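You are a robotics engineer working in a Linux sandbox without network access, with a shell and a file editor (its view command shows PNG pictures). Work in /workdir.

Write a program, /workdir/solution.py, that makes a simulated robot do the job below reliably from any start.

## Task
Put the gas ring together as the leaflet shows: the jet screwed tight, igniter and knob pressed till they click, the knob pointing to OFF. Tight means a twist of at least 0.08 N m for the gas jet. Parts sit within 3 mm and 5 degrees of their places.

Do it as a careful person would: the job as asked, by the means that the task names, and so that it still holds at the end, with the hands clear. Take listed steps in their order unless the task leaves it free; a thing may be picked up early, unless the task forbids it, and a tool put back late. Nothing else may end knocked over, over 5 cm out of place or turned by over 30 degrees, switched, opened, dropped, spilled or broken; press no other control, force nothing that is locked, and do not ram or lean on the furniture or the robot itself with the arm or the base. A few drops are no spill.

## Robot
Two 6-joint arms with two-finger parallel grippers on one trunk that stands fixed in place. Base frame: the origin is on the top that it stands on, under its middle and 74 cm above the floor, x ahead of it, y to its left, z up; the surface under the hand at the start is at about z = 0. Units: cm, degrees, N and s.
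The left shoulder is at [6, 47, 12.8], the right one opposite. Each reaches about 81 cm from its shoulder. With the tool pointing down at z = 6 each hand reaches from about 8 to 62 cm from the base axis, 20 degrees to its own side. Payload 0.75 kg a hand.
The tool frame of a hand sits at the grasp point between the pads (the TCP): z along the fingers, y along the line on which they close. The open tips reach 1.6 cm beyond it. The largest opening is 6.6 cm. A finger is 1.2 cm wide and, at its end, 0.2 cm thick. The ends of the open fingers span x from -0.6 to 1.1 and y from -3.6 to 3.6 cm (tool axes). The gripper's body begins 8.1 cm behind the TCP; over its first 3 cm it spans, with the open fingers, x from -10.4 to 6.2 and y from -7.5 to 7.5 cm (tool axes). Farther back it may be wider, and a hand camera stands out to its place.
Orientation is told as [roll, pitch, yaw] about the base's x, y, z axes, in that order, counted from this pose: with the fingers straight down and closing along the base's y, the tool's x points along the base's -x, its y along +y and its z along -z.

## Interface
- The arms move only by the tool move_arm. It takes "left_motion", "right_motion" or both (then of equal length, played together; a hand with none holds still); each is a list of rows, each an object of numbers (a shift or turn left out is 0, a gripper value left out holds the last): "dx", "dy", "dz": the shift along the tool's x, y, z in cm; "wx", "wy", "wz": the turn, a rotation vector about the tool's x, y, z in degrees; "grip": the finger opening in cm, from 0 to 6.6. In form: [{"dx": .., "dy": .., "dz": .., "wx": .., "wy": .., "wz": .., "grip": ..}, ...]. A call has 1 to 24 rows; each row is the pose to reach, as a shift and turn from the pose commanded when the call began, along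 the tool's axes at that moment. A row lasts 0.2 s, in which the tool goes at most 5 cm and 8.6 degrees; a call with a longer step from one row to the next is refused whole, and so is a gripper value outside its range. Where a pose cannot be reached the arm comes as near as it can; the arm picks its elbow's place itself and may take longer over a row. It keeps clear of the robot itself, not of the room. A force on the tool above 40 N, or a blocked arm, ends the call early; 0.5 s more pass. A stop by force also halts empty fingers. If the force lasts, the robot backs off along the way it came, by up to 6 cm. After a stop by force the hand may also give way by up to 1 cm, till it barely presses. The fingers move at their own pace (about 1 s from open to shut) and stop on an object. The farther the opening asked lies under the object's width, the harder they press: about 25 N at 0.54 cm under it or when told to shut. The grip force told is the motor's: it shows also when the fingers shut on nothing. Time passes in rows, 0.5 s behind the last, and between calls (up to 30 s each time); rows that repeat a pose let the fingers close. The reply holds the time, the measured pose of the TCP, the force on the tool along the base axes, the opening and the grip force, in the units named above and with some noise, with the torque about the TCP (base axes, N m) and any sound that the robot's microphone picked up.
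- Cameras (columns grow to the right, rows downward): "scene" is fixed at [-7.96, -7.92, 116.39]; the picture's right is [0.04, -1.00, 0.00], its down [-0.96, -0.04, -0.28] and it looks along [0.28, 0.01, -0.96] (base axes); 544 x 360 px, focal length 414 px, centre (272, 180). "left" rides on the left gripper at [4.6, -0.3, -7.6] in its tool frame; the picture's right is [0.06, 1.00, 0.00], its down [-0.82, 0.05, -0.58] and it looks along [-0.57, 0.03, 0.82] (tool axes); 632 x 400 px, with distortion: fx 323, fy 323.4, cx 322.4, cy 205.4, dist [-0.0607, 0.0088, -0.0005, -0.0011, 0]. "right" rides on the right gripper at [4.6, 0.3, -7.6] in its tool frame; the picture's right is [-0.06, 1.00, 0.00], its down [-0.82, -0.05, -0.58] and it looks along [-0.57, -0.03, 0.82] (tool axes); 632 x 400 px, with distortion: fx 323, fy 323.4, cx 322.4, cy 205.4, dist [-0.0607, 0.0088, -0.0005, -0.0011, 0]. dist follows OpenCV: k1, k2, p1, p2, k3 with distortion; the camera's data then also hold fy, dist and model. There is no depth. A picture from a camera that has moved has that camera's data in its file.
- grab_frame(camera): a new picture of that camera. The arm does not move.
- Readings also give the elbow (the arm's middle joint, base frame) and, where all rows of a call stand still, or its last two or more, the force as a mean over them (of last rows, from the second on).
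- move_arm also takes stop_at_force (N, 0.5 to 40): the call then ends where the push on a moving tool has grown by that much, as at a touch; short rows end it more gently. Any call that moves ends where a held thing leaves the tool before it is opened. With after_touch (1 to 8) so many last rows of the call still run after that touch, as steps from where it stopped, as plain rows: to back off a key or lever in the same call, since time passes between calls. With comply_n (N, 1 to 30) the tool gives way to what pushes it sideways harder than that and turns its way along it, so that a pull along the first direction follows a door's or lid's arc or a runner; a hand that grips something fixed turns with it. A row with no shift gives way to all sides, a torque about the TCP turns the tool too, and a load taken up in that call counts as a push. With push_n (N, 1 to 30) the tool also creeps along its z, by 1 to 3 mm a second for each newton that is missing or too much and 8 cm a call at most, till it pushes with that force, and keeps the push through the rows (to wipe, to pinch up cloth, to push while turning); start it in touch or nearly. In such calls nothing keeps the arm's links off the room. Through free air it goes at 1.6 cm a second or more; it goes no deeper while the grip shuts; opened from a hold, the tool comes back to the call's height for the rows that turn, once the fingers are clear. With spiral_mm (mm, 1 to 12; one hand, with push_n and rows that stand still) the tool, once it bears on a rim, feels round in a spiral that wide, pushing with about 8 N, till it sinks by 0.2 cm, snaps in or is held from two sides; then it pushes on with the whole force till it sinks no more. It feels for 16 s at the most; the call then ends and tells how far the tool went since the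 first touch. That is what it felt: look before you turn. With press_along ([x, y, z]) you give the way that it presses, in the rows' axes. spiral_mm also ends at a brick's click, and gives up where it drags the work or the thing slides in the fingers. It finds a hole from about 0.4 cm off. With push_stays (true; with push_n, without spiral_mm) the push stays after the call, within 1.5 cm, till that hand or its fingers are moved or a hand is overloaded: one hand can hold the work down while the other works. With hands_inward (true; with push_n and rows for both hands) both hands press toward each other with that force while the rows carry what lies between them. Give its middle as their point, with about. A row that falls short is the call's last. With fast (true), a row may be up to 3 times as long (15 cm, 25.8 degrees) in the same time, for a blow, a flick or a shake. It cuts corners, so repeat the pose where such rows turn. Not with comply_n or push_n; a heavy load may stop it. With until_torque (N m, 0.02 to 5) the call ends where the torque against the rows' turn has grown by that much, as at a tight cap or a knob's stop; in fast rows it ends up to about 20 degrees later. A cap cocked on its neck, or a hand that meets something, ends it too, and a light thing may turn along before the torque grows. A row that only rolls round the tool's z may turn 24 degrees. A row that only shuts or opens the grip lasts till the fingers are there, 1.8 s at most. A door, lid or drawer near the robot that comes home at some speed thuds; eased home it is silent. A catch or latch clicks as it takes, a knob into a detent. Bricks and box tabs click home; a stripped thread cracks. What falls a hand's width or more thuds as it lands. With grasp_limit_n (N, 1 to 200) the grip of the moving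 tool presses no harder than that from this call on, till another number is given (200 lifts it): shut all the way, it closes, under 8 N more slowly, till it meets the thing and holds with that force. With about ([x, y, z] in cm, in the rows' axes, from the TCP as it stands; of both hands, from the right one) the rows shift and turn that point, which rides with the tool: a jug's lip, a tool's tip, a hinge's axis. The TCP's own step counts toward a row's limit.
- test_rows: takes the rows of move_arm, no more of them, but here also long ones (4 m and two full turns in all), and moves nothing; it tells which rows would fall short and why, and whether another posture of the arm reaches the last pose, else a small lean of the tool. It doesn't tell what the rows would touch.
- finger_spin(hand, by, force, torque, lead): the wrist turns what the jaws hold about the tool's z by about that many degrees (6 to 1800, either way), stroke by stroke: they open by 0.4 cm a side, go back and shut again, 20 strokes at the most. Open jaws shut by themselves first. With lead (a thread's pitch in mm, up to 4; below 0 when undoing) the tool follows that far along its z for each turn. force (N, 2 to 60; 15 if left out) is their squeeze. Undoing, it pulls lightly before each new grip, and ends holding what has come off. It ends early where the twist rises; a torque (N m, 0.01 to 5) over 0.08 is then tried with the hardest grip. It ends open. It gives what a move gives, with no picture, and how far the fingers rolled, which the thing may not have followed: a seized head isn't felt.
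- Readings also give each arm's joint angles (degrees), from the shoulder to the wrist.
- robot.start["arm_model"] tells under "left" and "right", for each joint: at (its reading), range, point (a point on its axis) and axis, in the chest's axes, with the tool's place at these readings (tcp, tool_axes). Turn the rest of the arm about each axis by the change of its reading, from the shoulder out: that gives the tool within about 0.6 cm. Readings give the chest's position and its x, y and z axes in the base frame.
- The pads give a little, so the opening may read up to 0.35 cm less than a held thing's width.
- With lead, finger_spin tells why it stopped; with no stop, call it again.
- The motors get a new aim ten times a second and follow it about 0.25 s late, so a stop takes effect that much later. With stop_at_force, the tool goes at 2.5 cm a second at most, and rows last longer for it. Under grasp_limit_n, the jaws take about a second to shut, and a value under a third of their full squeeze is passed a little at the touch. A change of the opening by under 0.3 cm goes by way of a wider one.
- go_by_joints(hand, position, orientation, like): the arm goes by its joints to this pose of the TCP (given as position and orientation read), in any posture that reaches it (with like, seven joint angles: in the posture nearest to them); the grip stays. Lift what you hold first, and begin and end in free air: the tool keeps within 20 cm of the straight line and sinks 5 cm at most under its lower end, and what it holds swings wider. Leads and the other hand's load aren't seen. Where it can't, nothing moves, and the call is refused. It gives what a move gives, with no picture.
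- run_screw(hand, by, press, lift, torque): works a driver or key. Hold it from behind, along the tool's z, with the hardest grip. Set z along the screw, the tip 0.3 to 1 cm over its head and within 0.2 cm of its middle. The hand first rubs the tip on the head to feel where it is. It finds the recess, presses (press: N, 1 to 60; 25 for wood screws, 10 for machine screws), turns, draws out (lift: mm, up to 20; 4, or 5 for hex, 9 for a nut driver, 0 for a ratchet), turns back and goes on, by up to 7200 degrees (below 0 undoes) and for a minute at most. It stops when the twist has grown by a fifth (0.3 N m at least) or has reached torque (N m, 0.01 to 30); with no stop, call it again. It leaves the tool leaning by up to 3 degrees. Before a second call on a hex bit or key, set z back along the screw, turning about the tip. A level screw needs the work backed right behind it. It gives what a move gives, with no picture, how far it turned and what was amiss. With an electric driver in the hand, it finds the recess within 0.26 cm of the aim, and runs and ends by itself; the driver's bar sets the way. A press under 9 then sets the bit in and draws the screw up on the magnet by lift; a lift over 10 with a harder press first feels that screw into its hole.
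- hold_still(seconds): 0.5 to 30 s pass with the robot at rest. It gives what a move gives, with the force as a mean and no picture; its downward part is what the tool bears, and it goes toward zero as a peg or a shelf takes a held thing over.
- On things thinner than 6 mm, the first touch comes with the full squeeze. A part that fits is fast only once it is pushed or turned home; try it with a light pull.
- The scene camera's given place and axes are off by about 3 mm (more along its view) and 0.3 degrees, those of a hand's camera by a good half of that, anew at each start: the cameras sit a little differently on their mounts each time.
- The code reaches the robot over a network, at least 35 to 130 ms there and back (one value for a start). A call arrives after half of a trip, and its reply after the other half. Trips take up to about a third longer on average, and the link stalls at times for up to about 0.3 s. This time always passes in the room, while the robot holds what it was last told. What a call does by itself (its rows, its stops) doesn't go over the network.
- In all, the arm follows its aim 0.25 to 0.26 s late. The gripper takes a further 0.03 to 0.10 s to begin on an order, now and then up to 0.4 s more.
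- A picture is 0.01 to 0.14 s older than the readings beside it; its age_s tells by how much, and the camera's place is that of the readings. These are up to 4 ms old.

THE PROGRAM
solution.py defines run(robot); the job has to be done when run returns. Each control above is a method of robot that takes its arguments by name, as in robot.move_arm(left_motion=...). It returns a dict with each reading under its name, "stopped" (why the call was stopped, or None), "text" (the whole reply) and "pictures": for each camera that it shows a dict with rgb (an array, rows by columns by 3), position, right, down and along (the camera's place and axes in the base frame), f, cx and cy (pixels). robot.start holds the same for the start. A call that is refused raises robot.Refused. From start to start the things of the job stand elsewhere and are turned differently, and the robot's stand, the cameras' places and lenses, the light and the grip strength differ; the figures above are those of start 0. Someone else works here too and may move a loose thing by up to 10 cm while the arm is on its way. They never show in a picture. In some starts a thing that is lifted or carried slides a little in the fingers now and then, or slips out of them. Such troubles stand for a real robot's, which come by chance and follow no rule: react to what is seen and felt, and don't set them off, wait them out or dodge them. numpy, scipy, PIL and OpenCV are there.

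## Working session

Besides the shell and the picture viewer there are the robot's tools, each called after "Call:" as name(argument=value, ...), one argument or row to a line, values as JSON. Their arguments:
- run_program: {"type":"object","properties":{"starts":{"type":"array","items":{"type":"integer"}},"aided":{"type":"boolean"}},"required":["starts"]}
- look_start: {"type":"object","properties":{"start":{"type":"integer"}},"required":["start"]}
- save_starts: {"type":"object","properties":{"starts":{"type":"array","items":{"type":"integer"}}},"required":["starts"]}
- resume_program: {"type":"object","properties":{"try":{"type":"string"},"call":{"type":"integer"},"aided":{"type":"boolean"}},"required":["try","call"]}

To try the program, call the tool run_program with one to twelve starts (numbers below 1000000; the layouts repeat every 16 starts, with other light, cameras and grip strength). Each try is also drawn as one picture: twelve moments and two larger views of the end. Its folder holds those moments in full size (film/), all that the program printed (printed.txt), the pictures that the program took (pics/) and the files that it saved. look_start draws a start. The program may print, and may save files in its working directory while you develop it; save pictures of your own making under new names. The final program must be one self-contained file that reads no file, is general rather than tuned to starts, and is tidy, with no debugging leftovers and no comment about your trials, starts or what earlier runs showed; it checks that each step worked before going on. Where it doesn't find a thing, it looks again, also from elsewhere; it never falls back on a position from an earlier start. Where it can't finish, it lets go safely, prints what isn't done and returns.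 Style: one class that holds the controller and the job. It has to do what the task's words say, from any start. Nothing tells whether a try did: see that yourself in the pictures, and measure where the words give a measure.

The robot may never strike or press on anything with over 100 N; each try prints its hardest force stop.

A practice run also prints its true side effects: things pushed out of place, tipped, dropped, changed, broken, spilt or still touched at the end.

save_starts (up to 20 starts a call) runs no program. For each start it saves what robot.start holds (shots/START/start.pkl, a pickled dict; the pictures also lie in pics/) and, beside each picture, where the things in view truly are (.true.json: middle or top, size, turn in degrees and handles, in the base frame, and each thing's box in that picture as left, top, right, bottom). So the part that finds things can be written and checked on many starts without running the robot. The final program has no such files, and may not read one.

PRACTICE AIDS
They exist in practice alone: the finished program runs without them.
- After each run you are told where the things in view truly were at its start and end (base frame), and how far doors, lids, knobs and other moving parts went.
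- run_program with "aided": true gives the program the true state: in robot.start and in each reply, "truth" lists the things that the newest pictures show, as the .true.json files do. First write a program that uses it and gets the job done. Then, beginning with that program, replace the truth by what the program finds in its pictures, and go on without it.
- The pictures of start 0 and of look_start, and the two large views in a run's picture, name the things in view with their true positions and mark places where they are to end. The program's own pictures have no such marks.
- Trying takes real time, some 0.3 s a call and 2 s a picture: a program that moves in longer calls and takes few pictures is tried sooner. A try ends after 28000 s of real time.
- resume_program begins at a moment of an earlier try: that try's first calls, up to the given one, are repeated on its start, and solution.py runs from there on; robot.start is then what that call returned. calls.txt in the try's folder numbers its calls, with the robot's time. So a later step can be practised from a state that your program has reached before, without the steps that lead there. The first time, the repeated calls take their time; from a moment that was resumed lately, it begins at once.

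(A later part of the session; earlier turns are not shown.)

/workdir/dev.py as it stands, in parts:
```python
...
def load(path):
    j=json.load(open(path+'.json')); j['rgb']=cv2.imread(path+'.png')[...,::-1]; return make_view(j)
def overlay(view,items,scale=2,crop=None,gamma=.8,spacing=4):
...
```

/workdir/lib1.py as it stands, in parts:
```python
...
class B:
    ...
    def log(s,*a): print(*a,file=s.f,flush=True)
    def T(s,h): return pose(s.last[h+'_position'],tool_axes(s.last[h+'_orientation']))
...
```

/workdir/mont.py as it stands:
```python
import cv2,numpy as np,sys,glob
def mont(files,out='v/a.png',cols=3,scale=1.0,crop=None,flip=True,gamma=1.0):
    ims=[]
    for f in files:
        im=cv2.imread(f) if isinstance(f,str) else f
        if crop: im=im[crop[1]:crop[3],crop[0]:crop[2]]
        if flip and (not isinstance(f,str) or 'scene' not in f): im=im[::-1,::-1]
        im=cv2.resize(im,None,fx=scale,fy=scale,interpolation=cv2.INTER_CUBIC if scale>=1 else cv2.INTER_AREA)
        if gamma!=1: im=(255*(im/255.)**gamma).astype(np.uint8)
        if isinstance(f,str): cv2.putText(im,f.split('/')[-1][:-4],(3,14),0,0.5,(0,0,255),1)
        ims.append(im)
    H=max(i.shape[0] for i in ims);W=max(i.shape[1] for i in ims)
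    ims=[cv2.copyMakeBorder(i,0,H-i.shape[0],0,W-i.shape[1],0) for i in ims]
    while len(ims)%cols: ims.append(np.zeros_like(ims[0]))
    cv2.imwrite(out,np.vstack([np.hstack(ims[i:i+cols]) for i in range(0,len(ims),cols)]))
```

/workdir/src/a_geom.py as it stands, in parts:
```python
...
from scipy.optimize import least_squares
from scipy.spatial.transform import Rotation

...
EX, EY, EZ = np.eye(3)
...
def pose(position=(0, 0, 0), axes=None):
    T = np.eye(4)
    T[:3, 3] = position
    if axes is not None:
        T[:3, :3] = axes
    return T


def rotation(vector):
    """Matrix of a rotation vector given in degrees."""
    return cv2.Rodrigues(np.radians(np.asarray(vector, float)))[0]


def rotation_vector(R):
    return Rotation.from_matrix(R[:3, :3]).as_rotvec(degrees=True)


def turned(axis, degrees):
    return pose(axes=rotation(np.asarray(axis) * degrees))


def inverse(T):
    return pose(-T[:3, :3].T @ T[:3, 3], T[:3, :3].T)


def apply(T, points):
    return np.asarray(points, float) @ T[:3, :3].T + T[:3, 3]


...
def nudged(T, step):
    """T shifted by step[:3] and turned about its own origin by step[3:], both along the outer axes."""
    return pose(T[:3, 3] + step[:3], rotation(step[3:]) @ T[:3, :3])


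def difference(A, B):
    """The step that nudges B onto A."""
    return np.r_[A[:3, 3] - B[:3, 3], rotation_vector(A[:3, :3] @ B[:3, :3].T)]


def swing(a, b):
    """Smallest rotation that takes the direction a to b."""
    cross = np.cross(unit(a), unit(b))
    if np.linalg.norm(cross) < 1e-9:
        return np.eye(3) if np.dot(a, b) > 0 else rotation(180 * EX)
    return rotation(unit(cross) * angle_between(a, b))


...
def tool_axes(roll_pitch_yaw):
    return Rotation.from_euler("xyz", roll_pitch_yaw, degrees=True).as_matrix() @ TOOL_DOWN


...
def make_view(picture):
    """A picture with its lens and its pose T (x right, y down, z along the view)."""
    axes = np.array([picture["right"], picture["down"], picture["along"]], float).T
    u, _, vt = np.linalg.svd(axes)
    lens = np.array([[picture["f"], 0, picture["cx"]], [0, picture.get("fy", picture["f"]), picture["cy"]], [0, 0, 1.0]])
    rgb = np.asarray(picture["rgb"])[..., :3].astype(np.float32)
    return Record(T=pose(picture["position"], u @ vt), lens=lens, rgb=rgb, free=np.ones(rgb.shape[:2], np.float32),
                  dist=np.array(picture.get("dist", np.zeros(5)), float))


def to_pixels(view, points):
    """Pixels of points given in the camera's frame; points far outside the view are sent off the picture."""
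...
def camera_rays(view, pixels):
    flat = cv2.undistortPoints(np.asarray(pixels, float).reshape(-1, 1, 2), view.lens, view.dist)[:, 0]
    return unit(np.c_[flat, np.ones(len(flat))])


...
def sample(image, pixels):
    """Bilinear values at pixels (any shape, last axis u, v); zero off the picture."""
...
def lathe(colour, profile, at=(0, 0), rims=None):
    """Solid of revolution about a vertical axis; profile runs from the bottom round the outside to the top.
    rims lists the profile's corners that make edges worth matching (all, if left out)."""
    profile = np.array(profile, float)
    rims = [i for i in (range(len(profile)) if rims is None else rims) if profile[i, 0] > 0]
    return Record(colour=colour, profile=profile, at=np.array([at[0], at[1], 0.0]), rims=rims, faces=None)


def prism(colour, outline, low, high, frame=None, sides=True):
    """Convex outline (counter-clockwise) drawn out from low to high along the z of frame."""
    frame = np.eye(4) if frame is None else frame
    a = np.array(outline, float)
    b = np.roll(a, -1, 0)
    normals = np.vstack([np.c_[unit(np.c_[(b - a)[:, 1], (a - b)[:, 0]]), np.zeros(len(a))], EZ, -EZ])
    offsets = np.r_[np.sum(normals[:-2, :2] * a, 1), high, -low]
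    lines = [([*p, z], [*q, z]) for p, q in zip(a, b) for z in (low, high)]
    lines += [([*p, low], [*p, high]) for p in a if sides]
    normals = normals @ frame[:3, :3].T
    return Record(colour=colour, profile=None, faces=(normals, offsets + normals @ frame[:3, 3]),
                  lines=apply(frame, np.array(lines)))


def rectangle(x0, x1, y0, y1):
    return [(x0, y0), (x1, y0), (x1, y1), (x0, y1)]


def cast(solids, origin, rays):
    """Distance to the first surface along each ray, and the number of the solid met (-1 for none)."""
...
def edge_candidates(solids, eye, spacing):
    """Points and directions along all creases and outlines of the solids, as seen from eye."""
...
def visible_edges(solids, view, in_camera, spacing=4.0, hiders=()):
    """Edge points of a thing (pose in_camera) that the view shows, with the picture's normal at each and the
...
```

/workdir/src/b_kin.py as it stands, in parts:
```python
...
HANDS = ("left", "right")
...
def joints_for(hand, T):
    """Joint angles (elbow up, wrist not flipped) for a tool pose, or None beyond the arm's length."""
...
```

View /workdir/v/a.png

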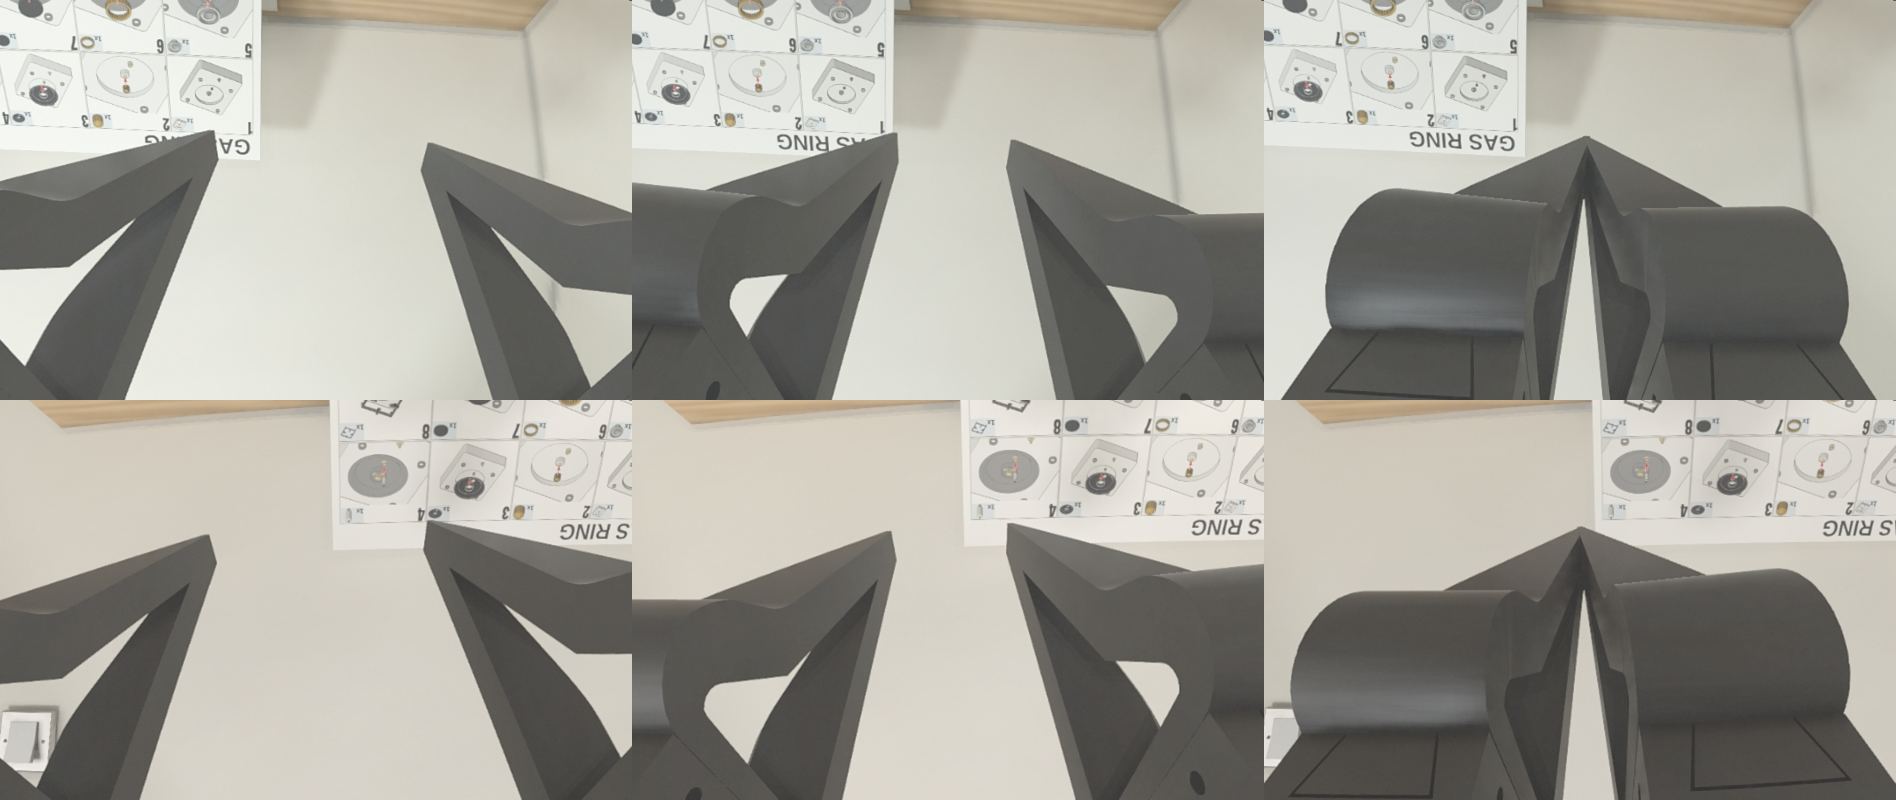

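```bash
cd /workdir; head -24 runs/004_start0/log.txt | cut -c1-420 | awk 'NR<4||NR>10'; grep -h -o "\['.*" runs/004_start*/log.txt | sed 's/[0-9.]\+/N/g' | cut -c1-250 | sort | uniq -c | sort -rn | head
```

```text
left 1.5 cmd [30. 36. 27.] err [ 0.1  -0.17 -0.41  0.3   1.   -0.1 ] F [1.6, -1.5, 1.6] w 6.58 0.0 
right 2.8 cmd [ 30. -36.  27.] err [ 0.28  0.24 -0.41 -0.3   0.7   0.  ] F [1.5, 0.8, 1.3] w 6.59 0.0 
left 4.7 cmd [38. 25. 38.] err [-0.17  0.09 -0.72  0.73  1.39 -0.1 ] F [-1.7, 2.2, -1.5] w 6.58 0.2 
left 13.9 cmd [38. 25. 38.] err [-0.12 -0.04 -0.52  0.65  0.8  -0.17] F [-0.4, 0.8, 0.9] w 6.59 0.0 
left 15.8 cmd [30. 36. 27.] err [ 0.21 -0.06 -0.26  0.4   0.2   0.3 ] F [0.8, -1.0, 1.3] w 6.59 0.1 
left 18.3 cmd [28.63  0.69 25.49] err [ 0.13  0.13 -0.72  1.2   0.38  0.26] F [-2.4, 4.5, -2.3] w 6.59 0.0 
left 19.6 cmd [25.13 -4.07 15.83] err [-0.4   0.03 -0.39  0.33  0.47 -0.28] F [0.2, 0.2, 0.8] w 6.59 0.1 
left 20.9 cmd [25.38 -3.49 18.53] err [ 0.05 -0.07 -2.11  2.5   0.87 -0.29] F [2.5, -7.3, 2.1] w 6.59 0.1 
left 22.8 cmd [27.99  0.11 20.93] err [-0.06 -0.06 -1.02  1.19  0.62  0.31] F [-2.9, 4.3, -2.8] w 6.59 0.1 
left 25.0 cmd [24.05  2.08 15.31] err [-0.    0.02 -1.62  1.99  1.19  0.22] F [1.7, -3.9, 0.4] w 6.59 0.0 
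left 26.3 cmd [26.2   1.79 16.96] err [-0.04  0.14 -0.76  0.9   0.28  0.37] F [-3.1, 4.9, -0.9] w 6.59 0.1 
left 28.2 cmd [28.    8.08 20.47] err [-0.09 -0.23 -1.38  1.7   1.14 -0.2 ] F [2.1, -5.1, 0.4] w 6.59 0.1 
left 29.6 cmd [29.86  2.86 17.04] err [-0.13  0.15 -0.74  1.15  0.2   0.16] F [-2.8, 4.6, -1.3] w 6.59 0.0 
left 30.7 cmd [28.4   5.91 19.93] err [ 0.11 -0.18 -1.46  1.55  1.27 -0.12] F [2.7, -4.2, 1.4] w 6.59 0.1 
left 33.4 cmd [33.12  7.14 16.97] err [-0.34  0.11 -0.71  1.09  0.98  0.47] F [-2.1, 3.8, -0.7] w 6.59 0.1 
left 35.8 cmd [28.93  1.35 22.81] err [ 0.09  0.04 -0.76  1.08  0.54 -0.1 ] F [-2.5, 4.8, -2.4] w 6.59 0.0 
left 37.3 cmd [33.35  5.35 20.32] err [ 0.18 -0.06 -1.78  1.85  1.16  0.31] F [2.6, -4.7, 1.3] w 6.59 0.1 
```

```bash
cd /workdir; python3 - <<'E'
from dev import *
for s in (0,12,2):
  D=pickle.load(open(f'runs/004_start{s}/data.pkl','rb'))
  c=0
  for d in D:
    if 'h' in d:
        ex=[l for l in d['last']['text'].split('\n') if not l.startswith(('left_','right_','right j','left j','chest','time'))]
        if ex and c<3: c+=1;print(s,d['last']['time_s'],ex,d['q'],joints_for(d['h'],d['cmd']),difference(d['T'],d['cmd']),[k for k in d['last'] if not k.startswith(('left_','right_'))])
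E
```

```text
0 66.2 ['left hand out of reach, approached as far as the arm can: row 3 (row 3: the arm is stretched; short by 0.2 cm and 4.0 degrees)'] [ 55.5  54.7  14.5 -13.7 118.  -56.6] [ 50.95  44.57  25.93  -0.   109.5   50.95] [  -0.13    0.09   -3.38   14.33    8.31 -105.79] ['stopped', 'text', 'time_s', 'left hand out of reach, approached as far as the arm can', "left joints allow a turn about the tool's z of", 'chest position', 'chest axes', 'truth']
0 107.7 ['left hand out of reach, approached as far as the arm can: row 2 (row 2: the arm is stretched; short by 1.4 cm and 0.0 degrees)'] [ 46.7  52.9  14.4 -14.3 117.1 -65.5] [ 24.62 -17.62 100.42  -0.    97.2   24.62] [  15.87  -24.88   -8.67   13.99    7.4  -105.49] ['stopped', 'text', 'time_s', 'left hand out of reach, approached as far as the arm can', "left joints allow a turn about the tool's z of", 'chest position', 'chest axes', 'truth']
12 78.5 ['left hand out of reach, approached as far as the arm can: row 3 (row 3: the arm is stretched; short by 0.2 cm and 3.0 degrees)'] [ 50.6  50.5  13.8  18.3 105.5 117.6] None [  0.1    0.1   -3.14 -12.38  16.8   59.95] ['stopped', 'text', 'time_s', 'left hand out of reach, approached as far as the arm can', "left joints allow a turn about the tool's z of", 'chest position', 'chest axes', 'truth']
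```

```bash
cd /workdir; python3 - <<'E'
from dev import *
D=pickle.load(open('runs/004_start2/data.pkl','rb'))
for h in HANDS[:1]:
  prev=None
  for d in D:
    if d.get('tag')=='fric' and d['h']==h:
        qc=joints_for(h,d['cmd']); q=joints_for(h,d['T'])
        if prev is not None: print(d['cmd'][:3,3],'dT',d['T'][:3,3]-prev[2],'dqc',qc-prev[0],'e',q-qc)
        prev=qc,q,d['T'][:3,3]
E
```

```text
[33.4 14.  17.8] dT [ 0.18 -0.04 -0.03] dqc [-0.21  0.25 -0.36  0.    0.11 -0.21] e [ 0.38  0.22  1.09  0.03 -0.25  0.07]
[33.6 14.  17.8] dT [0.3  0.02 0.  ] dqc [-0.2   0.25 -0.37  0.    0.11 -0.2 ] e [ 0.27  0.21  1.1   0.01 -0.39 -0.04]
[33.8 14.  17.8] dT [0.19 0.03 0.08] dqc [-0.2   0.26 -0.37  0.    0.11 -0.2 ] e [ 0.22  0.08  1.13  0.07 -0.37 -0.09]
[34.  14.  17.8] dT [ 0.22  0.02 -0.05] dqc [-0.2   0.26 -0.37  0.    0.11 -0.2 ] e [ 0.18  0.08  1.22  0.07 -0.46 -0.03]
[34.2 14.  17.8] dT [0.2  0.03 0.05] dqc [-0.2   0.26 -0.38  0.    0.12 -0.2 ] e [ 0.16  0.03  1.21  0.07 -0.39 -0.05]
[34.  14.  17.8] dT [ 0.01 -0.01  0.  ] dqc [ 0.2  -0.26  0.38  0.   -0.12  0.2 ] e [-0.05  0.31  0.8   0.07 -0.26 -0.26]
[33.8 14.  17.8] dT [0. 0. 0.] dqc [ 0.2  -0.26  0.37  0.   -0.11  0.2 ] e [-0.25  0.57  0.42  0.07 -0.15 -0.46]
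[33.6 14.  17.8] dT [-0.17 -0.06 -0.08] dqc [ 0.2  -0.26  0.37  0.   -0.11  0.2 ] e [-0.24  0.81  0.23  0.08 -0.06 -0.45]
[33.4 14.  17.8] dT [-0.17 -0.08 -0.1 ] dqc [ 0.2  -0.25  0.37  0.   -0.11  0.2 ] e [-0.21  1.09  0.02  0.1   0.01 -0.42]
[33.2 14.  17.8] dT [-0.26  0.02 -0.25] dqc [ 0.21 -0.25  0.36  0.   -0.11  0.21] e [-0.15  1.29  0.23  0.06 -0.03 -0.36]
[33.  14.  17.8] dT [-0.12  0.01 -0.17] dqc [ 0.21 -0.25  0.36  0.   -0.11  0.21] e [-0.22  1.57  0.16  0.02 -0.03 -0.43]
[32.8 14.  17.8] dT [-0.23  0.04 -0.1 ] dqc [ 0.21 -0.25  0.36  0.   -0.11  0.21] e [-0.23  1.59  0.33  0.04 -0.08 -0.45]
[32.6 14.  17.8] dT [-0.25 -0.08  0.07] dqc [ 0.21 -0.25  0.35  0.   -0.1   0.21] e [-0.11  1.63  0.14  0.05  0.07 -0.33]
[32.8 14.  17.8] dT [0.   0.   0.01] dqc [-0.21  0.25 -0.35  0.    0.1  -0.21] e [ 0.07  1.33  0.55  0.11 -0.12 -0.16]
[33.  14.  17.8] dT [0.01 0.02 0.01] dqc [-0.21  0.25 -0.36  0.    0.11 -0.21] e [ 0.28  1.02  0.98  0.03 -0.29  0.07]
[33.  14.2 17.8] dT [0.11 0.06 0.04] dqc [-0.17 -0.3   0.43  0.   -0.13 -0.17] e [ 0.29  1.36  0.42  0.03 -0.07  0.08]
[33.  14.4 17.8] dT [ 0.13  0.16 -0.08] dqc [-0.17 -0.3   0.43  0.   -0.13 -0.17] e [ 0.19  1.69  0.09  0.03  0.06 -0.13]
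[33.  14.6 17.8] dT [-0.08  0.19  0.05] dqc [-0.17 -0.3   0.43  0.   -0.13 -0.17] e [ 0.28  1.6   0.14  0.02  0.1  -0.03]
[33.  14.8 17.8] dT [ 0.06  0.22 -0.03] dqc [-0.17 -0.3   0.42  0.   -0.12 -0.17] e [ 0.18  1.6   0.21  0.08 -0.04 -0.14]
[33.  15.  17.8] dT [ 0.04  0.19 -0.03] dqc [-0.18 -0.3   0.42  0.   -0.12 -0.18] e [ 0.18  1.72  0.1   0.01  0.02 -0.14]
[33.  15.2 17.8] dT [-0.05  0.18  0.06] dqc [-0.18 -0.3   0.42  0.   -0.12 -0.18] e [ 0.22  1.62  0.13  0.07  0.01 -0.1 ]
[33.  15.  17.8] dT [0.01 0.01 0.01] dqc [ 0.18  0.3  -0.42  0.    0.12  0.18] e [ 0.03  1.32  0.53  0.07 -0.09 -0.3 ]
[33.  14.8 17.8] dT [ 0.   -0.01  0.01] dqc [ 0.18  0.3  -0.42  0.    0.12  0.18] e [-0.11  0.99  0.98 -0.   -0.27 -0.42]
[33.  14.6 17.8] dT [ 0.05 -0.1   0.12] dqc [ 0.17  0.3  -0.42  0.    0.12  0.17] e [-0.27  0.72  1.12  0.05 -0.36 -0.49]
[33.  14.4 17.8] dT [-0.01 -0.21  0.31] dqc [ 0.17  0.3  -0.43  0.    0.13  0.17] e [-0.24  0.36  1.04  0.02 -0.33 -0.44]
[33.  14.2 17.8] dT [-0.01 -0.21  0.15] dqc [ 0.17  0.3  -0.43  0.    0.13  0.17] e [-0.24  0.17  1.01  0.08 -0.33 -0.45]
[33.  14.  17.8] dT [-0.03 -0.22  0.  ] dqc [ 0.17  0.3  -0.43  0.    0.13  0.17] e [-0.19  0.16  1.02  0.08 -0.34 -0.4 ]
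[33.  13.8 17.8] dT [ 0.   -0.22  0.05] dqc [ 0.17  0.31 -0.44  0.    0.13  0.17] e [-0.17  0.18  0.9   0.08 -0.23 -0.39]
[33.  13.6 17.8] dT [ 0.01 -0.22 -0.04] dqc [ 0.17  0.31 -0.44  0.    0.13  0.17] e [-0.17  0.23  0.91  0.08 -0.29 -0.38]
[33.  13.8 17.8] dT [ 0.01 -0.01  0.01] dqc [-0.17 -0.31  0.44  0.   -0.13 -0.17] e [-0.    0.56  0.41  0.08 -0.12 -0.21]
[33.  14.  17.8] dT [-0.01  0.   -0.01] dqc [-0.17 -0.31  0.44  0.   -0.13 -0.17] e [ 0.18  0.86  0.01  0.08 -0.02 -0.03]
[33. 14. 18.] dT [ 0.    0.02 -0.01] dqc [ 0.   -0.04 -0.33  0.    0.37  0.  ] e [ 0.19  0.92  0.32  0.02 -0.32 -0.01]
[33.  14.  18.2] dT [-0.08  0.07  0.  ] dqc [ 0.   -0.03 -0.34  0.    0.37  0.  ] e [ 0.2   0.94  0.68  0.05 -0.41 -0.01]
[33.  14.  18.4] dT [-0.06  0.09  0.03] dqc [ 0.   -0.03 -0.34  0.    0.37  0.  ] e [ 0.21  1.    0.92  0.01 -0.36 -0.01]
[33.  14.  18.6] dT [-0.01  0.01  0.25] dqc [ 0.   -0.03 -0.34  0.    0.37 -0.  ] e [ 0.21  0.95  0.9   0.01 -0.29 -0.  ]
[33.  14.  18.8] dT [-0.03  0.01  0.05] dqc [ 0.   -0.03 -0.35  0.    0.37  0.  ] e [ 0.22  1.01  1.1   0.03 -0.41  0.01]
[33. 14. 19.] dT [0.04 0.01 0.16] dqc [ 0.   -0.02 -0.35  0.    0.37  0.  ] e [ 0.17  1.03  1.14  0.03 -0.47 -0.04]
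[33.  14.  18.8] dT [0.   0.   0.02] dqc [ 0.    0.02  0.35  0.   -0.37  0.  ] e [ 0.17  1.01  0.76  0.03 -0.06 -0.04]
[33.  14.  18.6] dT [ 0.03 -0.07  0.01] dqc [ 0.    0.03  0.35  0.   -0.37 -0.  ] e [0.22 0.93 0.46 0.   0.03 0.01]
[33.  14.  18.4] dT [ 0.08 -0.1   0.01] dqc [ 0.    0.03  0.34  0.   -0.37  0.  ] e [ 0.2   0.9   0.09  0.04  0.07 -0.01]
[33.  14.  18.2] dT [ 0.02  0.02 -0.22] dqc [ 0.    0.03  0.34  0.   -0.37  0.  ] e [ 0.16  0.91  0.12  0.03  0.03 -0.05]
[33. 14. 18.] dT [-0.02  0.01 -0.16] dqc [ 0.    0.03  0.34  0.   -0.37  0.  ] e [ 0.18  0.77  0.24  0.02 -0.09 -0.02]
[33.  14.  17.8] dT [ 0.02  0.01 -0.17] dqc [ 0.    0.04  0.33  0.   -0.37  0.  ] e [ 0.15  0.78  0.17  0.02 -0.03 -0.05]
[33.  14.  17.6] dT [-0.05  0.02 -0.17] dqc [ 0.    0.04  0.33  0.   -0.37  0.  ] e [ 0.18  0.78  0.11  0.03  0.17 -0.03]
[33.  14.  17.4] dT [ 0.03 -0.01 -0.18] dqc [ 0.    0.04  0.33  0.   -0.37  0.  ] e [ 0.16  0.74  0.13  0.02  0.05 -0.04]
[33.  14.  17.6] dT [-0.01  0.01 -0.01] dqc [ 0.   -0.04 -0.33  0.    0.37  0.  ] e [ 0.17  0.76  0.51  0.02 -0.35 -0.04]
[33.  14.  17.8] dT [-0.07  0.11  0.01] dqc [ 0.   -0.04 -0.33  0.    0.37  0.  ] e [ 0.13  0.83  0.78  0.06 -0.27 -0.09]
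```

```bash
cd /workdir
python3 - <<'E'
import re
s=open('/workdir/src/a_geom.py').read()
old=s[s.index('def prism('):s.index('def rectangle(')]
new='''def block(colour, corners, lines=None):
    """Convex solid round these corners; lines are its edges worth matching (all, if left out)."""
    corners = np.array(corners, float)
    hull = ConvexHull(corners)
    if lines is None:
        lines = [corners[np.intersect1d(hull.simplices[a], hull.simplices[b])]
                 for a, near in enumerate(hull.neighbors) for b in near
                 if a < b and hull.equations[a, :3] @ hull.equations[b, :3] < 0.99]
    planes = np.unique(hull.equations.round(7), axis=0)
    return Record(colour=colour, profile=None, corners=corners, faces=(planes[:, :3], -planes[:, 3]),
                  lines=np.array(lines, float).reshape(-1, 2, 3))


def upright(outline, low, high):
    return [(x, y, z) for z in (low, high) for x, y in outline]


def loop(outline, z):
    return [((*a, z), (*b, z)) for a, b in zip(outline, outline[1:] + outline[:1])]


'''
s=s.replace(old,new).replace("from scipy.spatial.transform","from scipy.spatial import ConvexHull\nfrom scipy.spatial.transform")
open('/workdir/src/a_geom.py','w').write(s)
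E
cat > src/d_vision.py <<'E'


# ---------------------------------------------------------------- matching edges


def tones(rgb):
    """Log brightness, yellowness and redness."""
    r, g, b = np.moveaxis(np.log(rgb + 6), -1, 0)
    return (r + g + b) / 3, g - b, r - g


def ramp(value, low, high):
    return np.clip((value - low) / (high - low), 0, 1)


def edge_profiles(view, uv, edges, reach):
    """Strength of a fitting edge at whole-pixel steps (-reach .. reach) along the normal of each edge point."""
    steps = np.arange(-reach - 2, reach + 3.0)
    line = uv[:, None] + edges.normals[:, None] * steps[:, None]
    across = 0.8 * edges.normals[:, None, ::-1] * [1, -1]
    rgb = (sample(view.rgb, line - across) + sample(view.rgb, line) + sample(view.rgb, line + across)) / 3
    free = sample(view.free, line) > 0.99
    strength = np.linalg.norm(rgb[:, 3:-1] - rgb[:, 1:-3], axis=2)
    light, yellow, red = (tone[:, :-4] - tone[:, 4:] for tone in tones(rgb))
    gate = np.ones_like(strength)
    for colour, change in (("black", -2.5 * light), ("brass", 3 * yellow), ("red", 3 * red)):
        sign = ((edges.behind == colour).astype(float) - (edges.ahead == colour))[:, None]
        gate = np.where(sign != 0, ramp(sign * change, 0.1, 0.7), gate)
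    level = rgb.mean((1, 2))[:, None] + 40
    return strength, gate * (free[:, :-4] & free[:, 4:]) * np.tanh(3 * strength / level)


def find_edges(view, uv, edges, reach):
    """For each edge point the offset of the best edge along its normal, and how clear that edge is (0 to 1)."""
    strength, score = edge_profiles(view, uv, edges, reach + 1)
    before, here, after = strength[:, :-2], strength[:, 1:-1], strength[:, 2:]
    steps = np.arange(-reach, reach + 1.0)
    score = score[:, 1:-1] * ((here >= before) & (here > after))
    best = np.argmax(score * np.exp(-0.7 * (steps / reach) ** 2), 1)
    rows = np.arange(len(uv))
    a, b, c = before[rows, best], here[rows, best], after[rows, best]
    return steps[best] + np.clip(0.5 * (a - c) / np.minimum(a - 2 * b + c, -1e-6), -0.5, 0.5), score[rows, best]


def trust(edges):
    """Outlines between two colours count fully, creases within one colour little."""
    return np.where(edges.behind != edges.ahead, 1.0, np.where(edges.open, 0.35, 0.15))


def fit_edges(sights, start, prior, reaches=(8, 5, 3, 2), spacing=4.0):
    """Fits parameters to the pictures. Each sight is (view, solids, parameters -> pose in the camera, hiders);
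    prior(parameters) gives further residuals in standard deviations.
    Returns the parameters, their covariance, and for each sight the share and count of its outline that is matched."""
    x = np.array(start, float)
    for reach in reaches:
        found = []
        for view, solids, place, hiders in sights:
            edges = visible_edges(solids, view, place(x), spacing, hiders)
            uv = to_pixels(view, apply(place(x), edges.points))
            offset, score = find_edges(view, uv, edges, reach)
            found.append(Record(view=view, place=place, edges=edges, score=score, aim=uv + offset[:, None] * edges.normals))

        def misses(p):
            return [np.sum((to_pixels(f.view, apply(f.place(p), f.edges.points)) - f.aim) * f.edges.normals, 1) for f in found]

        weight = np.concatenate([f.score * trust(f.edges) for f in found]) / EDGE_NOISE ** 2
        for scale in (0.5 * reach, 0.3 * reach, 0.22 * reach):
            now, extra = np.concatenate(misses(x)), prior(x)
            slope = np.array([np.r_[np.concatenate(misses(x + d)) - now, prior(x + d) - extra] for d in 1e-3 * np.eye(len(x))]).T / 1e-3
            w = np.r_[weight * (2.0 / reach) / (1 + (now / scale) ** 2) ** 2, np.ones(len(extra))]
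            information = slope.T @ (slope * w[:, None]) + 1e-6 * np.eye(len(x))
            x = x - np.linalg.solve(information, slope.T @ (w * np.r_[now, extra]))
    shares = []
    for f, miss in zip(found, misses(x)):
        outline = trust(f.edges) == 1
        matched = outline & (np.abs(miss) < 1.0) & (f.score > 0.12)
        shares.append(Record(share=matched.sum() / max(outline.sum(), 1), count=int(matched.sum())))
    return x, np.linalg.inv(information), shares


EDGE_NOISE = 0.8
E
cat > shapefit.py <<'E'
from dev import *
def shapefit(make,P,free,obs,z0,zprior,reaches=(6,4,3,2,2),sig=.5,spacing=3,verbose=True):
    """obs: list of (view, place(z)->in_camera, arg for make, zidx)"""
    P=dict(P); P0=dict(P); z=np.array(z0,float); n=len(free)
    for reach in reaches:
        H=np.zeros((n+len(z),)*2); g=np.zeros(n+len(z)); tot=[]
        cache={}
        for view,place,arg,zidx in obs:
            if arg not in cache: cache[arg]=[make(P,arg)]+[make({**P,k:P[k]+1e-4},arg) for k in free]
            S=cache[arg]; C=place(z); eye=inverse(C)[:3,3]
            e=visible_edges(S[0],view,C,spacing)
            if len(e.points)<5: continue
            sp=spacing*max(np.linalg.norm(eye),6)/view.lens[0,0]
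            allp=edge_candidates(S[0],eye,sp)[0]
            from scipy.spatial import cKDTree
            idx=cKDTree(allp).query(e.points)[1]
            uv=to_pixels(view,apply(C,e.points)); off,sc=find_edges(view,uv,e,reach)
            J=np.zeros((len(uv),n+len(z)))
            for i in range(n):
                a=edge_candidates(S[i+1],eye,sp)[0]
                if a.shape==allp.shape and np.abs(a-allp).max()<.01: J[:,i]=np.sum((to_pixels(view,apply(C,a[idx]))-uv)*e.normals,1)/1e-4
            for i in zidx:
                d=np.zeros(len(z)); d[i]=1e-4
                J[:,n+i]=np.sum((to_pixels(view,apply(place(z+d),e.points))-uv)*e.normals,1)/1e-4
            w=sc*trust(e)/(1+(off/(.4*reach))**2)**2/.5**2
            H+=J.T@(J*w[:,None]); g+=J.T@(w*off); tot.append(np.median(np.abs(off[(sc>.1)&(trust(e)==1)])) if np.any((sc>.1)&(trust(e)==1)) else 9)
        r=zprior(z); Jp=np.array([(zprior(z+d)-r)/1e-4 for d in 1e-4*np.eye(len(z))]).T
        H[n:,n:]+=Jp.T@Jp; g[n:]-=Jp.T@r
        H[:n,:n]+=np.eye(n)/sig**2; g[:n]-=np.array([P[k]-P0[k] for k in free])/sig**2
        d=np.linalg.solve(H,g); z+=d[n:]
        for k,v in zip(free,d): P[k]+=v
    sd=np.sqrt(np.diag(np.linalg.inv(H)))
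    if verbose: print('med',np.round(tot,2)[:30]); print(', '.join(f'{k}={P[k]:.3f}'+(f'(+-{s:.2f})' if s>.03 else '') for k,s in zip(free,sd)))
    return P,z
E
cat > t2.py <<'E'
from shapefit import *
MOUNT={}
for h in HANDS:
    L=[]
    for s in (0,12,2):
        for d in pickle.load(open(f'runs/004_start{s}/data.pkl','rb')):
            if d.get('cam')==h: L.append(inverse(pose(d['last'][h+'_position'],tool_axes(d['last'][h+'_orientation'])))@make_view(d['pic']).T)
    M=np.mean(L,0); print(h,M[:3,3],rotation_vector(M),np.std([difference(l,L[0]) for l in L],0)); print(np.round(M,4).tolist())
    MOUNT[h]=pose(M[:3,3],Rotation.from_matrix(M[:3,:3]).as_matrix())
pickle.dump(MOUNT,open('mount.pkl','wb'))
D=pickle.load(open('runs/004_start0/data.pkl','rb'))
F=[d for d in D if d.get('tag')=='finger']
v=make_view(F[0]['pic'])
def onplane(uv,y):
    r=camera_rays(v,[uv])[0]@MOUNT['left'][:3,:3].T; o=MOUNT['left'][:3,3]; return o+r*(y-o[1])/r[1]
for uv in [(214,130),(218,159),(125,400),(170,285)]: print(onplane(uv,-3.29))
for uv in [(428,143),(421,171),(491,400)]: print(onplane(uv,3.29))
def tri(ps):
    A=[];b=[]
    for uv,dy in ps:
        r=camera_rays(v,[uv])[0]@MOUNT['left'][:3,:3].T; o=MOUNT['left'][:3,3]-[0,dy,0]; M=np.eye(3)-np.outer(r,r); A.append(M); b.append(M@o)
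    return np.linalg.lstsq(np.vstack(A),np.hstack(b),rcond=None)[0]
print('tip',tri([((214,130),-3.29),((265,132),-1.76),((322,136),0)]))
print('kink',tri([((70,265),-3.29),((169,273),-1.76)]), tri([((563,287),3.29),((447,285),1.76)]))
print('v',tri([((68,201),-3.29),((166,206),-1.76),((291,213),0)]))
E
python3 t2.py
```

```text
left [ 4.67 -0.27 -7.62] [-28.12 -26.45  83.61] [0.05 0.06 0.04 0.07 0.07 0.1 ]
[[0.0601, -0.8163, -0.5744, 4.6704], [0.9982, 0.049, 0.0349, -0.2656], [-0.0003, -0.5755, 0.8178, -7.6239], [0.0, 0.0, 0.0, 1.0]]
right [ 4.65  0.27 -7.6 ] [-26.9  -28.55  90.18] [0.03 0.03 0.03 0.07 0.07 0.08]
[[-0.0594, -0.8164, -0.5745, 4.645], [0.9982, -0.0486, -0.0342, 0.2688], [0.0, -0.5755, 0.8178, -7.6007], [0.0, 0.0, 0.0, 1.0]]
[ 0.8  -3.29  1.54]
[-0.18 -3.29  1.55]
[-1.3  -3.29 -5.2 ]
[-0.99 -3.29 -2.9 ]
[0.71 3.29 1.69]
[-0.28  3.29  1.67]
[-1.48  3.29 -4.96]
tip [ 0.75 -0.03  1.66]
kink [ 0.98 -0.58 -4.3 ] [ 1.76 -0.33 -5.02]
v [ 1.87 -0.57 -3.85]
```

```bash
cd /workdir; cat > t3.py <<'E'
from shapefit import *
MOUNT=pickle.load(open('mount.pkl','rb'))
def fingers(P,w):
    p=Record(**P); S=[]
    for s in (1,-1):
        c=np.array([(p.x1,p.g,1.6),(p.x2,p.g,1.6),(p.x1,p.t,1.6),(p.x2,p.t,1.6),(p.ax,p.ay,-6.5),(p.bx,p.by,-4),(-1.3,p.by,-6.5),(1.6,.8,-4)])
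        c=(c+[0,w/2,0])*[1,s,1]
        S.append(block('black',c,[c[[0,1]],c[[0,2]],[c[1],c[1]*.25+c[4]*.75],[c[2],c[2]*.4+c[5]*.6]]))
    return S
P=dict(x1=.75,x2=-.23,g=0,t=.2,ax=-1.7,ay=.35,bx=1.85,by=2.6)
obs=[];k=0
for s in (0,12,2):
    D=pickle.load(open(f'runs/004_start{s}/data.pkl','rb'))
    for h in HANDS:
        for d in D:
            if d.get('tag')=='finger' and d['cam']==h and d['last'][h+'_width']>.5:
                obs.append((make_view(d['pic']),(lambda z,k=k,h=h: inverse(nudged(MOUNT[h],z[6*k:6*k+6]))),round(d['last'][h+'_width'],2),range(6*k,6*k+6)))
        k+=1
z=np.zeros(36)
pr=lambda z:(z.reshape(-1,6)/[.1,.1,.1,.15,.15,.15]).ravel()
P,z=shapefit(fingers,P,list(P),obs,z,pr,reaches=(25,18,12,8,5,3,2,2),spacing=6)
print(z.reshape(-1,6))
ims=[]
for i in (0,2,4,14,19,40):
    v,pl,w,_=obs[i]; v.T=np.eye(4); ims.append(overlay(v,[(fingers(P,w),pl(z))],scale=1))
mont(ims,flip=False)
E
python3 t3.py
```

```text
med [0.17 0.09 0.29 0.28 0.19 0.49 0.07 0.06 0.06 0.33 0.13 0.19 0.21 0.06 0.07 0.15 0.05 0.14 0.17 0.23 0.06 0.07 0.05 0.09 0.08 0.68 0.08 0.07 0.07 0.08]
x1=0.851(+-0.04), x2=-0.146(+-0.04), g=-0.010, t=0.151, ax=-3.106(+-0.04), ay=0.821, bx=1.946(+-0.04), by=2.684
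[[ 0.09 -0.02 -0.06 -0.28  0.04 -0.12]
 [-0.18  0.15 -0.01 -0.02 -0.19  0.39]
 [ 0.1   0.03 -0.08 -0.2   0.07 -0.05]
 [-0.03 -0.02  0.14 -0.    0.03  0.02]
 [ 0.    0.13 -0.09 -0.13  0.06 -0.26]
 [ 0.05  0.04 -0.15 -0.02 -0.05  0.1 ]]
```

View /workdir/v/a.png

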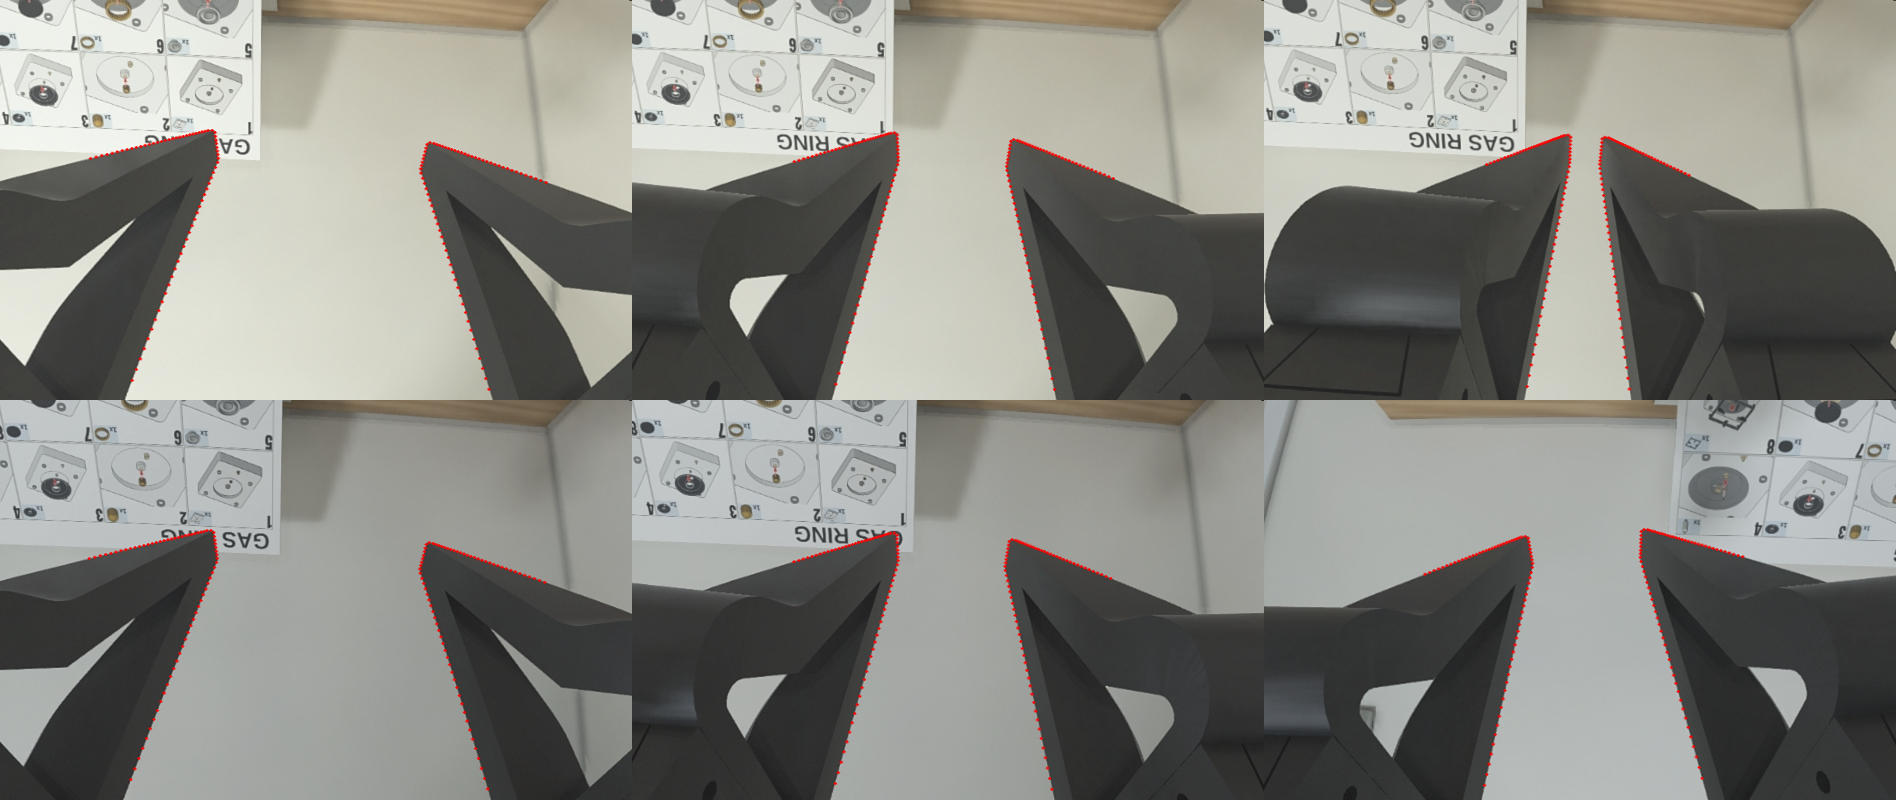

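```bash
cd /workdir; cat >> src/d_vision.py <<'E'


def tone_slopes(view, blur):
    if blur not in view.slopes:
        tone = np.dstack(tones(cv2.GaussianBlur(view.rgb, (0, 0), blur))).astype(np.float32)
        clear = cv2.erode(view.free, np.ones((2 * int(1.5 * blur + 1) + 1,) * 2, np.uint8))[..., None]
        view.slopes[blur] = [cv2.Sobel(tone, cv2.CV_32F, *way, scale=blur / 3.2) * clear for way in ((1, 0), (0, 1))]
    return view.slopes[blur]


def search_shift(view, solids, in_camera, radius, step=2.0, hiders=(), spacing=7.0):
    """Slides a thing's outline over the picture. Returns its score (0 to 1) and its pose at the best place."""
    edges = visible_edges(solids, view, in_camera, spacing, hiders)
    use = trust(edges) > 0.2
    if use.sum() < 6:
        return 0.0, in_camera
    grid = np.arange(-int(radius / step), int(radius / step) + 1) * step
    shifts = np.array([(u, v) for u in grid for v in grid if np.hypot(u, v) <= radius + 1e-6])
    where = to_pixels(view, apply(in_camera, edges.points[use]))[:, None] + shifts
    along_u, along_v = (sample(slope, where) for slope in tone_slopes(view, 0.6 * step))
    normals = edges.normals[use]
    rise = along_u * normals[:, 0, None, None] + along_v * normals[:, 1, None, None]
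    response = np.sqrt(rise ** 2 @ np.array([1.0, 6.0, 6.0]))
    for colour, change in (("black", 0.6 * rise[..., 0]), ("brass", -0.8 * rise[..., 1]), ("red", -rise[..., 2])):
        sign = ((edges.behind[use] == colour).astype(float) - (edges.ahead[use] == colour))[:, None]
        response = np.where(sign != 0, np.maximum(sign * change, 0), response)
    weight = trust(edges)[use]
    scores = weight @ np.tanh(3.5 * response) / weight.sum()
    best = int(np.argmax(scores))
    middle = np.median(where[:, len(shifts) // 2], 0)
    a, b = camera_rays(view, [middle, middle + shifts[best]])
    return float(scores[best]), pose(axes=swing(a, b)) @ in_camera
E
sed -i 's/dist=np.array(picture.get("dist", np.zeros(5)), float))/dist=np.array(picture.get("dist", np.zeros(5)), float), slopes={})/' src/a_geom.py
cat > src/c_models.py <<'E'


# ---------------------------------------------------------------- shapes of the hand and of the parts (cm)

CAMERA_MOUNT = {"left": pose((4.67, -0.27, -7.62), rotation((-28.12, -26.45, 83.61))),
                "right": pose((4.65, 0.27, -7.60), rotation((-26.90, -28.55, 90.18)))}


def finger_solids(width, knuckles=False):
    solids = []
    for side in (1, -1):
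        c = np.array([(0.85, -0.01, 1.6), (-0.146, -0.01, 1.6), (0.85, 0.15, 1.6), (-0.146, 0.15, 1.6),
                      (-3.106, 0.82, -6.5), (1.946, 2.684, -4.0), (-3.1, 2.7, -6.5), (1.9, 0.6, -4.0)])
        c = (c + (0, width / 2, 0)) * (1, side, 1)
        solids.append(block("black", c, [c[[0, 1]], c[[0, 2]], (c[1], (c[1] + 3 * c[4]) / 4), (c[2], (2 * c[2] + 3 * c[5]) / 5)]))
        if knuckles:
            corners = [(x, side * (width / 2 + y), z) for x, z, inner in ((2.5, -4.3, 0.4), (3.3, -5.4, 0.4), (3.3, -7.5, 0.6),
                                                                           (-3.1, -6.4, 0.81), (-3.1, -7.5, 0.9), (1.5, -3.6, 0.55))
                       for y in (inner, 4.2)]
            solids.append(block("black", corners, []))
    return solids
E
cat >> dev.py <<'E'
_rays={}
def finger_mask(view,mount,width):
    h,w=view.rgb.shape[:2]
    if 'r' not in _rays: _rays['r']=camera_rays(view,np.mgrid[0:h:2,0:w:2][::-1].reshape(2,-1).T+.5)
    key=(round(width,1),tuple(mount[:3,3].round(2)))
    if key not in _rays:
        hit=cast(finger_solids(width,True),mount[:3,3],_rays['r']@mount[:3,:3].T)[1]>=0
        m=cv2.resize((~hit).reshape(h//2,w//2).astype(np.float32),(w,h),interpolation=cv2.INTER_NEAREST)
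        _rays[key]=cv2.erode(m,np.ones((3,3),np.uint8))
    view.free=_rays[key]
def calib_mount(h,pics):
    S=[(make_view(p),finger_solids(w),lambda x:inverse(nudged(CAMERA_MOUNT[h],x)),()) for p,w in pics]
    x,_,sh=fit_edges(S,np.zeros(6),lambda x:x/[.1,.1,.1,.15,.15,.15],(20,12,6,3,2),5)
    return nudged(CAMERA_MOUNT[h],x)
E
cat > t4.py <<'E'
from shapefit import *
def base(p,arg=None):
    p=Record(**p)
    def arc(cx,cy,a0): return [(cx+p.rc*np.cos(np.radians(a0+a)),cy+p.rc*np.sin(np.radians(a0+a))) for a in (0,30,60,90)]
    back=arc(p.x1-p.rc,p.rc-p.w,270)+arc(p.x1-p.rc,p.w-p.rc,0); front=arc(p.x0+p.rc,p.w-p.rc,90)+arc(p.x0+p.rc,p.rc-p.w,180)
    S=[lathe('white',[(p.rw0,p.zf),(10.2,p.zf),(10.2,p.top),(p.rw,p.top)],rims=[0,3]),
       block('white',upright(back+front,0,p.zf),loop(back+front,0)+loop(back+front,p.top)),
       block('white',upright(back+[(7.2,p.w),(7.2,-p.w)],p.zf,p.top),[]),block('white',upright(front+[(-7.2,p.w),(-7.2,-p.w)],p.zf,p.top),[]),
       block('white',upright(rectangle(-7.2,7.2,7.2,p.w),p.zf,p.top),[]),block('white',upright(rectangle(-7.2,7.2,-p.w,-7.2),p.zf,p.top),[]),
       lathe('steel',[(0,p.zf),(p.rb,p.zf),(p.rb,p.zb),(0,p.zb)]),
       lathe('brass',[(0,p.zb),(p.rs,p.zb),(p.rs,p.zs-.08),(p.rs-.08,p.zs),(0,p.zs)]),
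       lathe('brass',[(p.ri,p.zf),(p.ro,p.zf),(p.ro,p.zo),(p.ri,p.zo)],at=(p.xo,0),rims=[0,1,2]),
       lathe('brass',[(0,p.top),(p.rd,p.top),(p.rd,p.zd),(p.rk,p.zd),(p.rk,p.zk-.12),(p.rk-.12,p.zk),(0,p.zk)],at=(p.xk,0),rims=[1,2,4,5]),
       block('red',upright(rectangle(p.m0,p.m1,-p.mw,p.mw),p.top,p.top+.002),loop(rectangle(p.m0,p.m1,-p.mw,p.mw),p.top+.002))]
    S+=[lathe('black',[(p.qi,p.top),(p.qo,p.top),(p.qo,p.zq),(p.qi,p.zq)],at=(a*p.q,b*p.q)) for a in(1,-1) for b in(1,-1)]
    return S
P=dict(x0=-16,x1=10.5,w=11.5,rc=1.5,top=5.85,rw=7.05,rw0=7.05,zf=4.25,rb=1.08,zb=5.1,rs=.36,zs=5.9,ri=.38,ro=.62,zo=5.05,xo=-3.8,rd=.9,zd=5.97,rk=.3,zk=7.5,xk=-13,m0=-10.8,m1=-10.2,mw=.12,qi=.55,qo=.95,zq=6.25,q=8.4)
if __name__=='__main__':
  S=base(P); out=[]
  for s,c in ((0,(35,-6)),(12,(35,-1)),(2,(35,4))):
    D=pickle.load(open(f'runs/004_start{s}/data.pkl','rb')); TB=pose((c[0]+2.2,c[1],0))
    for h in HANDS:
        M=calib_mount(h,[(d['pic'],d['last'][h+'_width']) for d in D if d.get('tag')=='finger' and d['cam']==h][:5:4])
        for i,d in enumerate(D):
            if d.get('tag')=='base' and d['cam']==h:
                t=time.time()
                v=make_view(d['pic']); finger_mask(v,M,6.59); v.T=v.T@inverse(CAMERA_MOUNT[h])@M
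                C=inverse(v.T)@TB
                sc,C=max((search_shift(v,S,turned(EZ,a)@C,45,4,spacing=10) for a in (-3,0,3)),key=lambda a:a[0])
                x,cov,sh=fit_edges([(v,S,lambda x:pose(x[:3],rotation(x[3:]))@C,())],np.zeros(6),lambda x:x/[1,1,1,3,3,3],(12,8,5,3,2),6)
                C=pose(x[:3],rotation(x[3:]))@C
                out.append(dict(s=s,h=h,i=i,M=M,C=C,TB=TB,share=sh[0].share,n=sh[0].count,v=v,last=d['last'],prev=D[i-3]['last'] if 'last' in D[i-3] else None))
        print(s,h,time.time()-t,np.round([o['share'] for o in out[-26:]],2))
  for o in out: o['v'].slopes={}; o['v'].rgb=o['v'].rgb.astype(np.uint8)
  pickle.dump(out,open('basefits.pkl','wb'))
E
python3 t4.py
```

```text
0 left 0.09093260765075684 [0.52 0.61 0.58 0.64 0.65 0.52 0.58 0.5  0.59 0.59 0.69 0.67 0.66 0.6  0.57 0.57 0.72 0.54 0.7  0.64 0.66 0.66 0.63 0.64 0.62 0.64]
0 right 0.07290196418762207 [0.66 0.57 0.63 0.64 0.64 0.59 0.51 0.56 0.56 0.61 0.55 0.66 0.59 0.48 0.57 0.54 0.65 0.58 0.66 0.63 0.65 0.65 0.64 0.44 0.61 0.54]
12 left 0.09790992736816406 [0.6  0.51 0.6  0.72 0.6  0.54 0.55 0.72 0.63 0.68 0.61 0.65 0.64 0.58 0.68 0.61 0.6  0.73 0.45 0.62 0.58 0.59 0.52 0.61 0.68 0.6 ]
12 right 0.0911407470703125 [0.76 0.59 0.54 0.62 0.56 0.59 0.59 0.59 0.43 0.6  0.49 0.6  0.64 0.6  0.49 0.63 0.57 0.52 0.59 0.67 0.67 0.62 0.62 0.62 0.58 0.69]
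2 left 0.09686875343322754 [0.52 0.57 0.62 0.6  0.64 0.47 0.64 0.61 0.64 0.67 0.51 0.52 0.61 0.7  0.69 0.65 0.59 0.55 0.62 0.64 0.48 0.7  0.48 0.57 0.77 0.66]
2 right 0.09835457801818848 [0.75 0.57 0.58 0.63 0.57 0.64 0.62 0.47 0.66 0.62 0.54 0.56 0.67 0.63 0.58 0.62 0.63 0.58 0.52 0.6  0.69 0.56 0.7  0.54 0.54 0.62]
```

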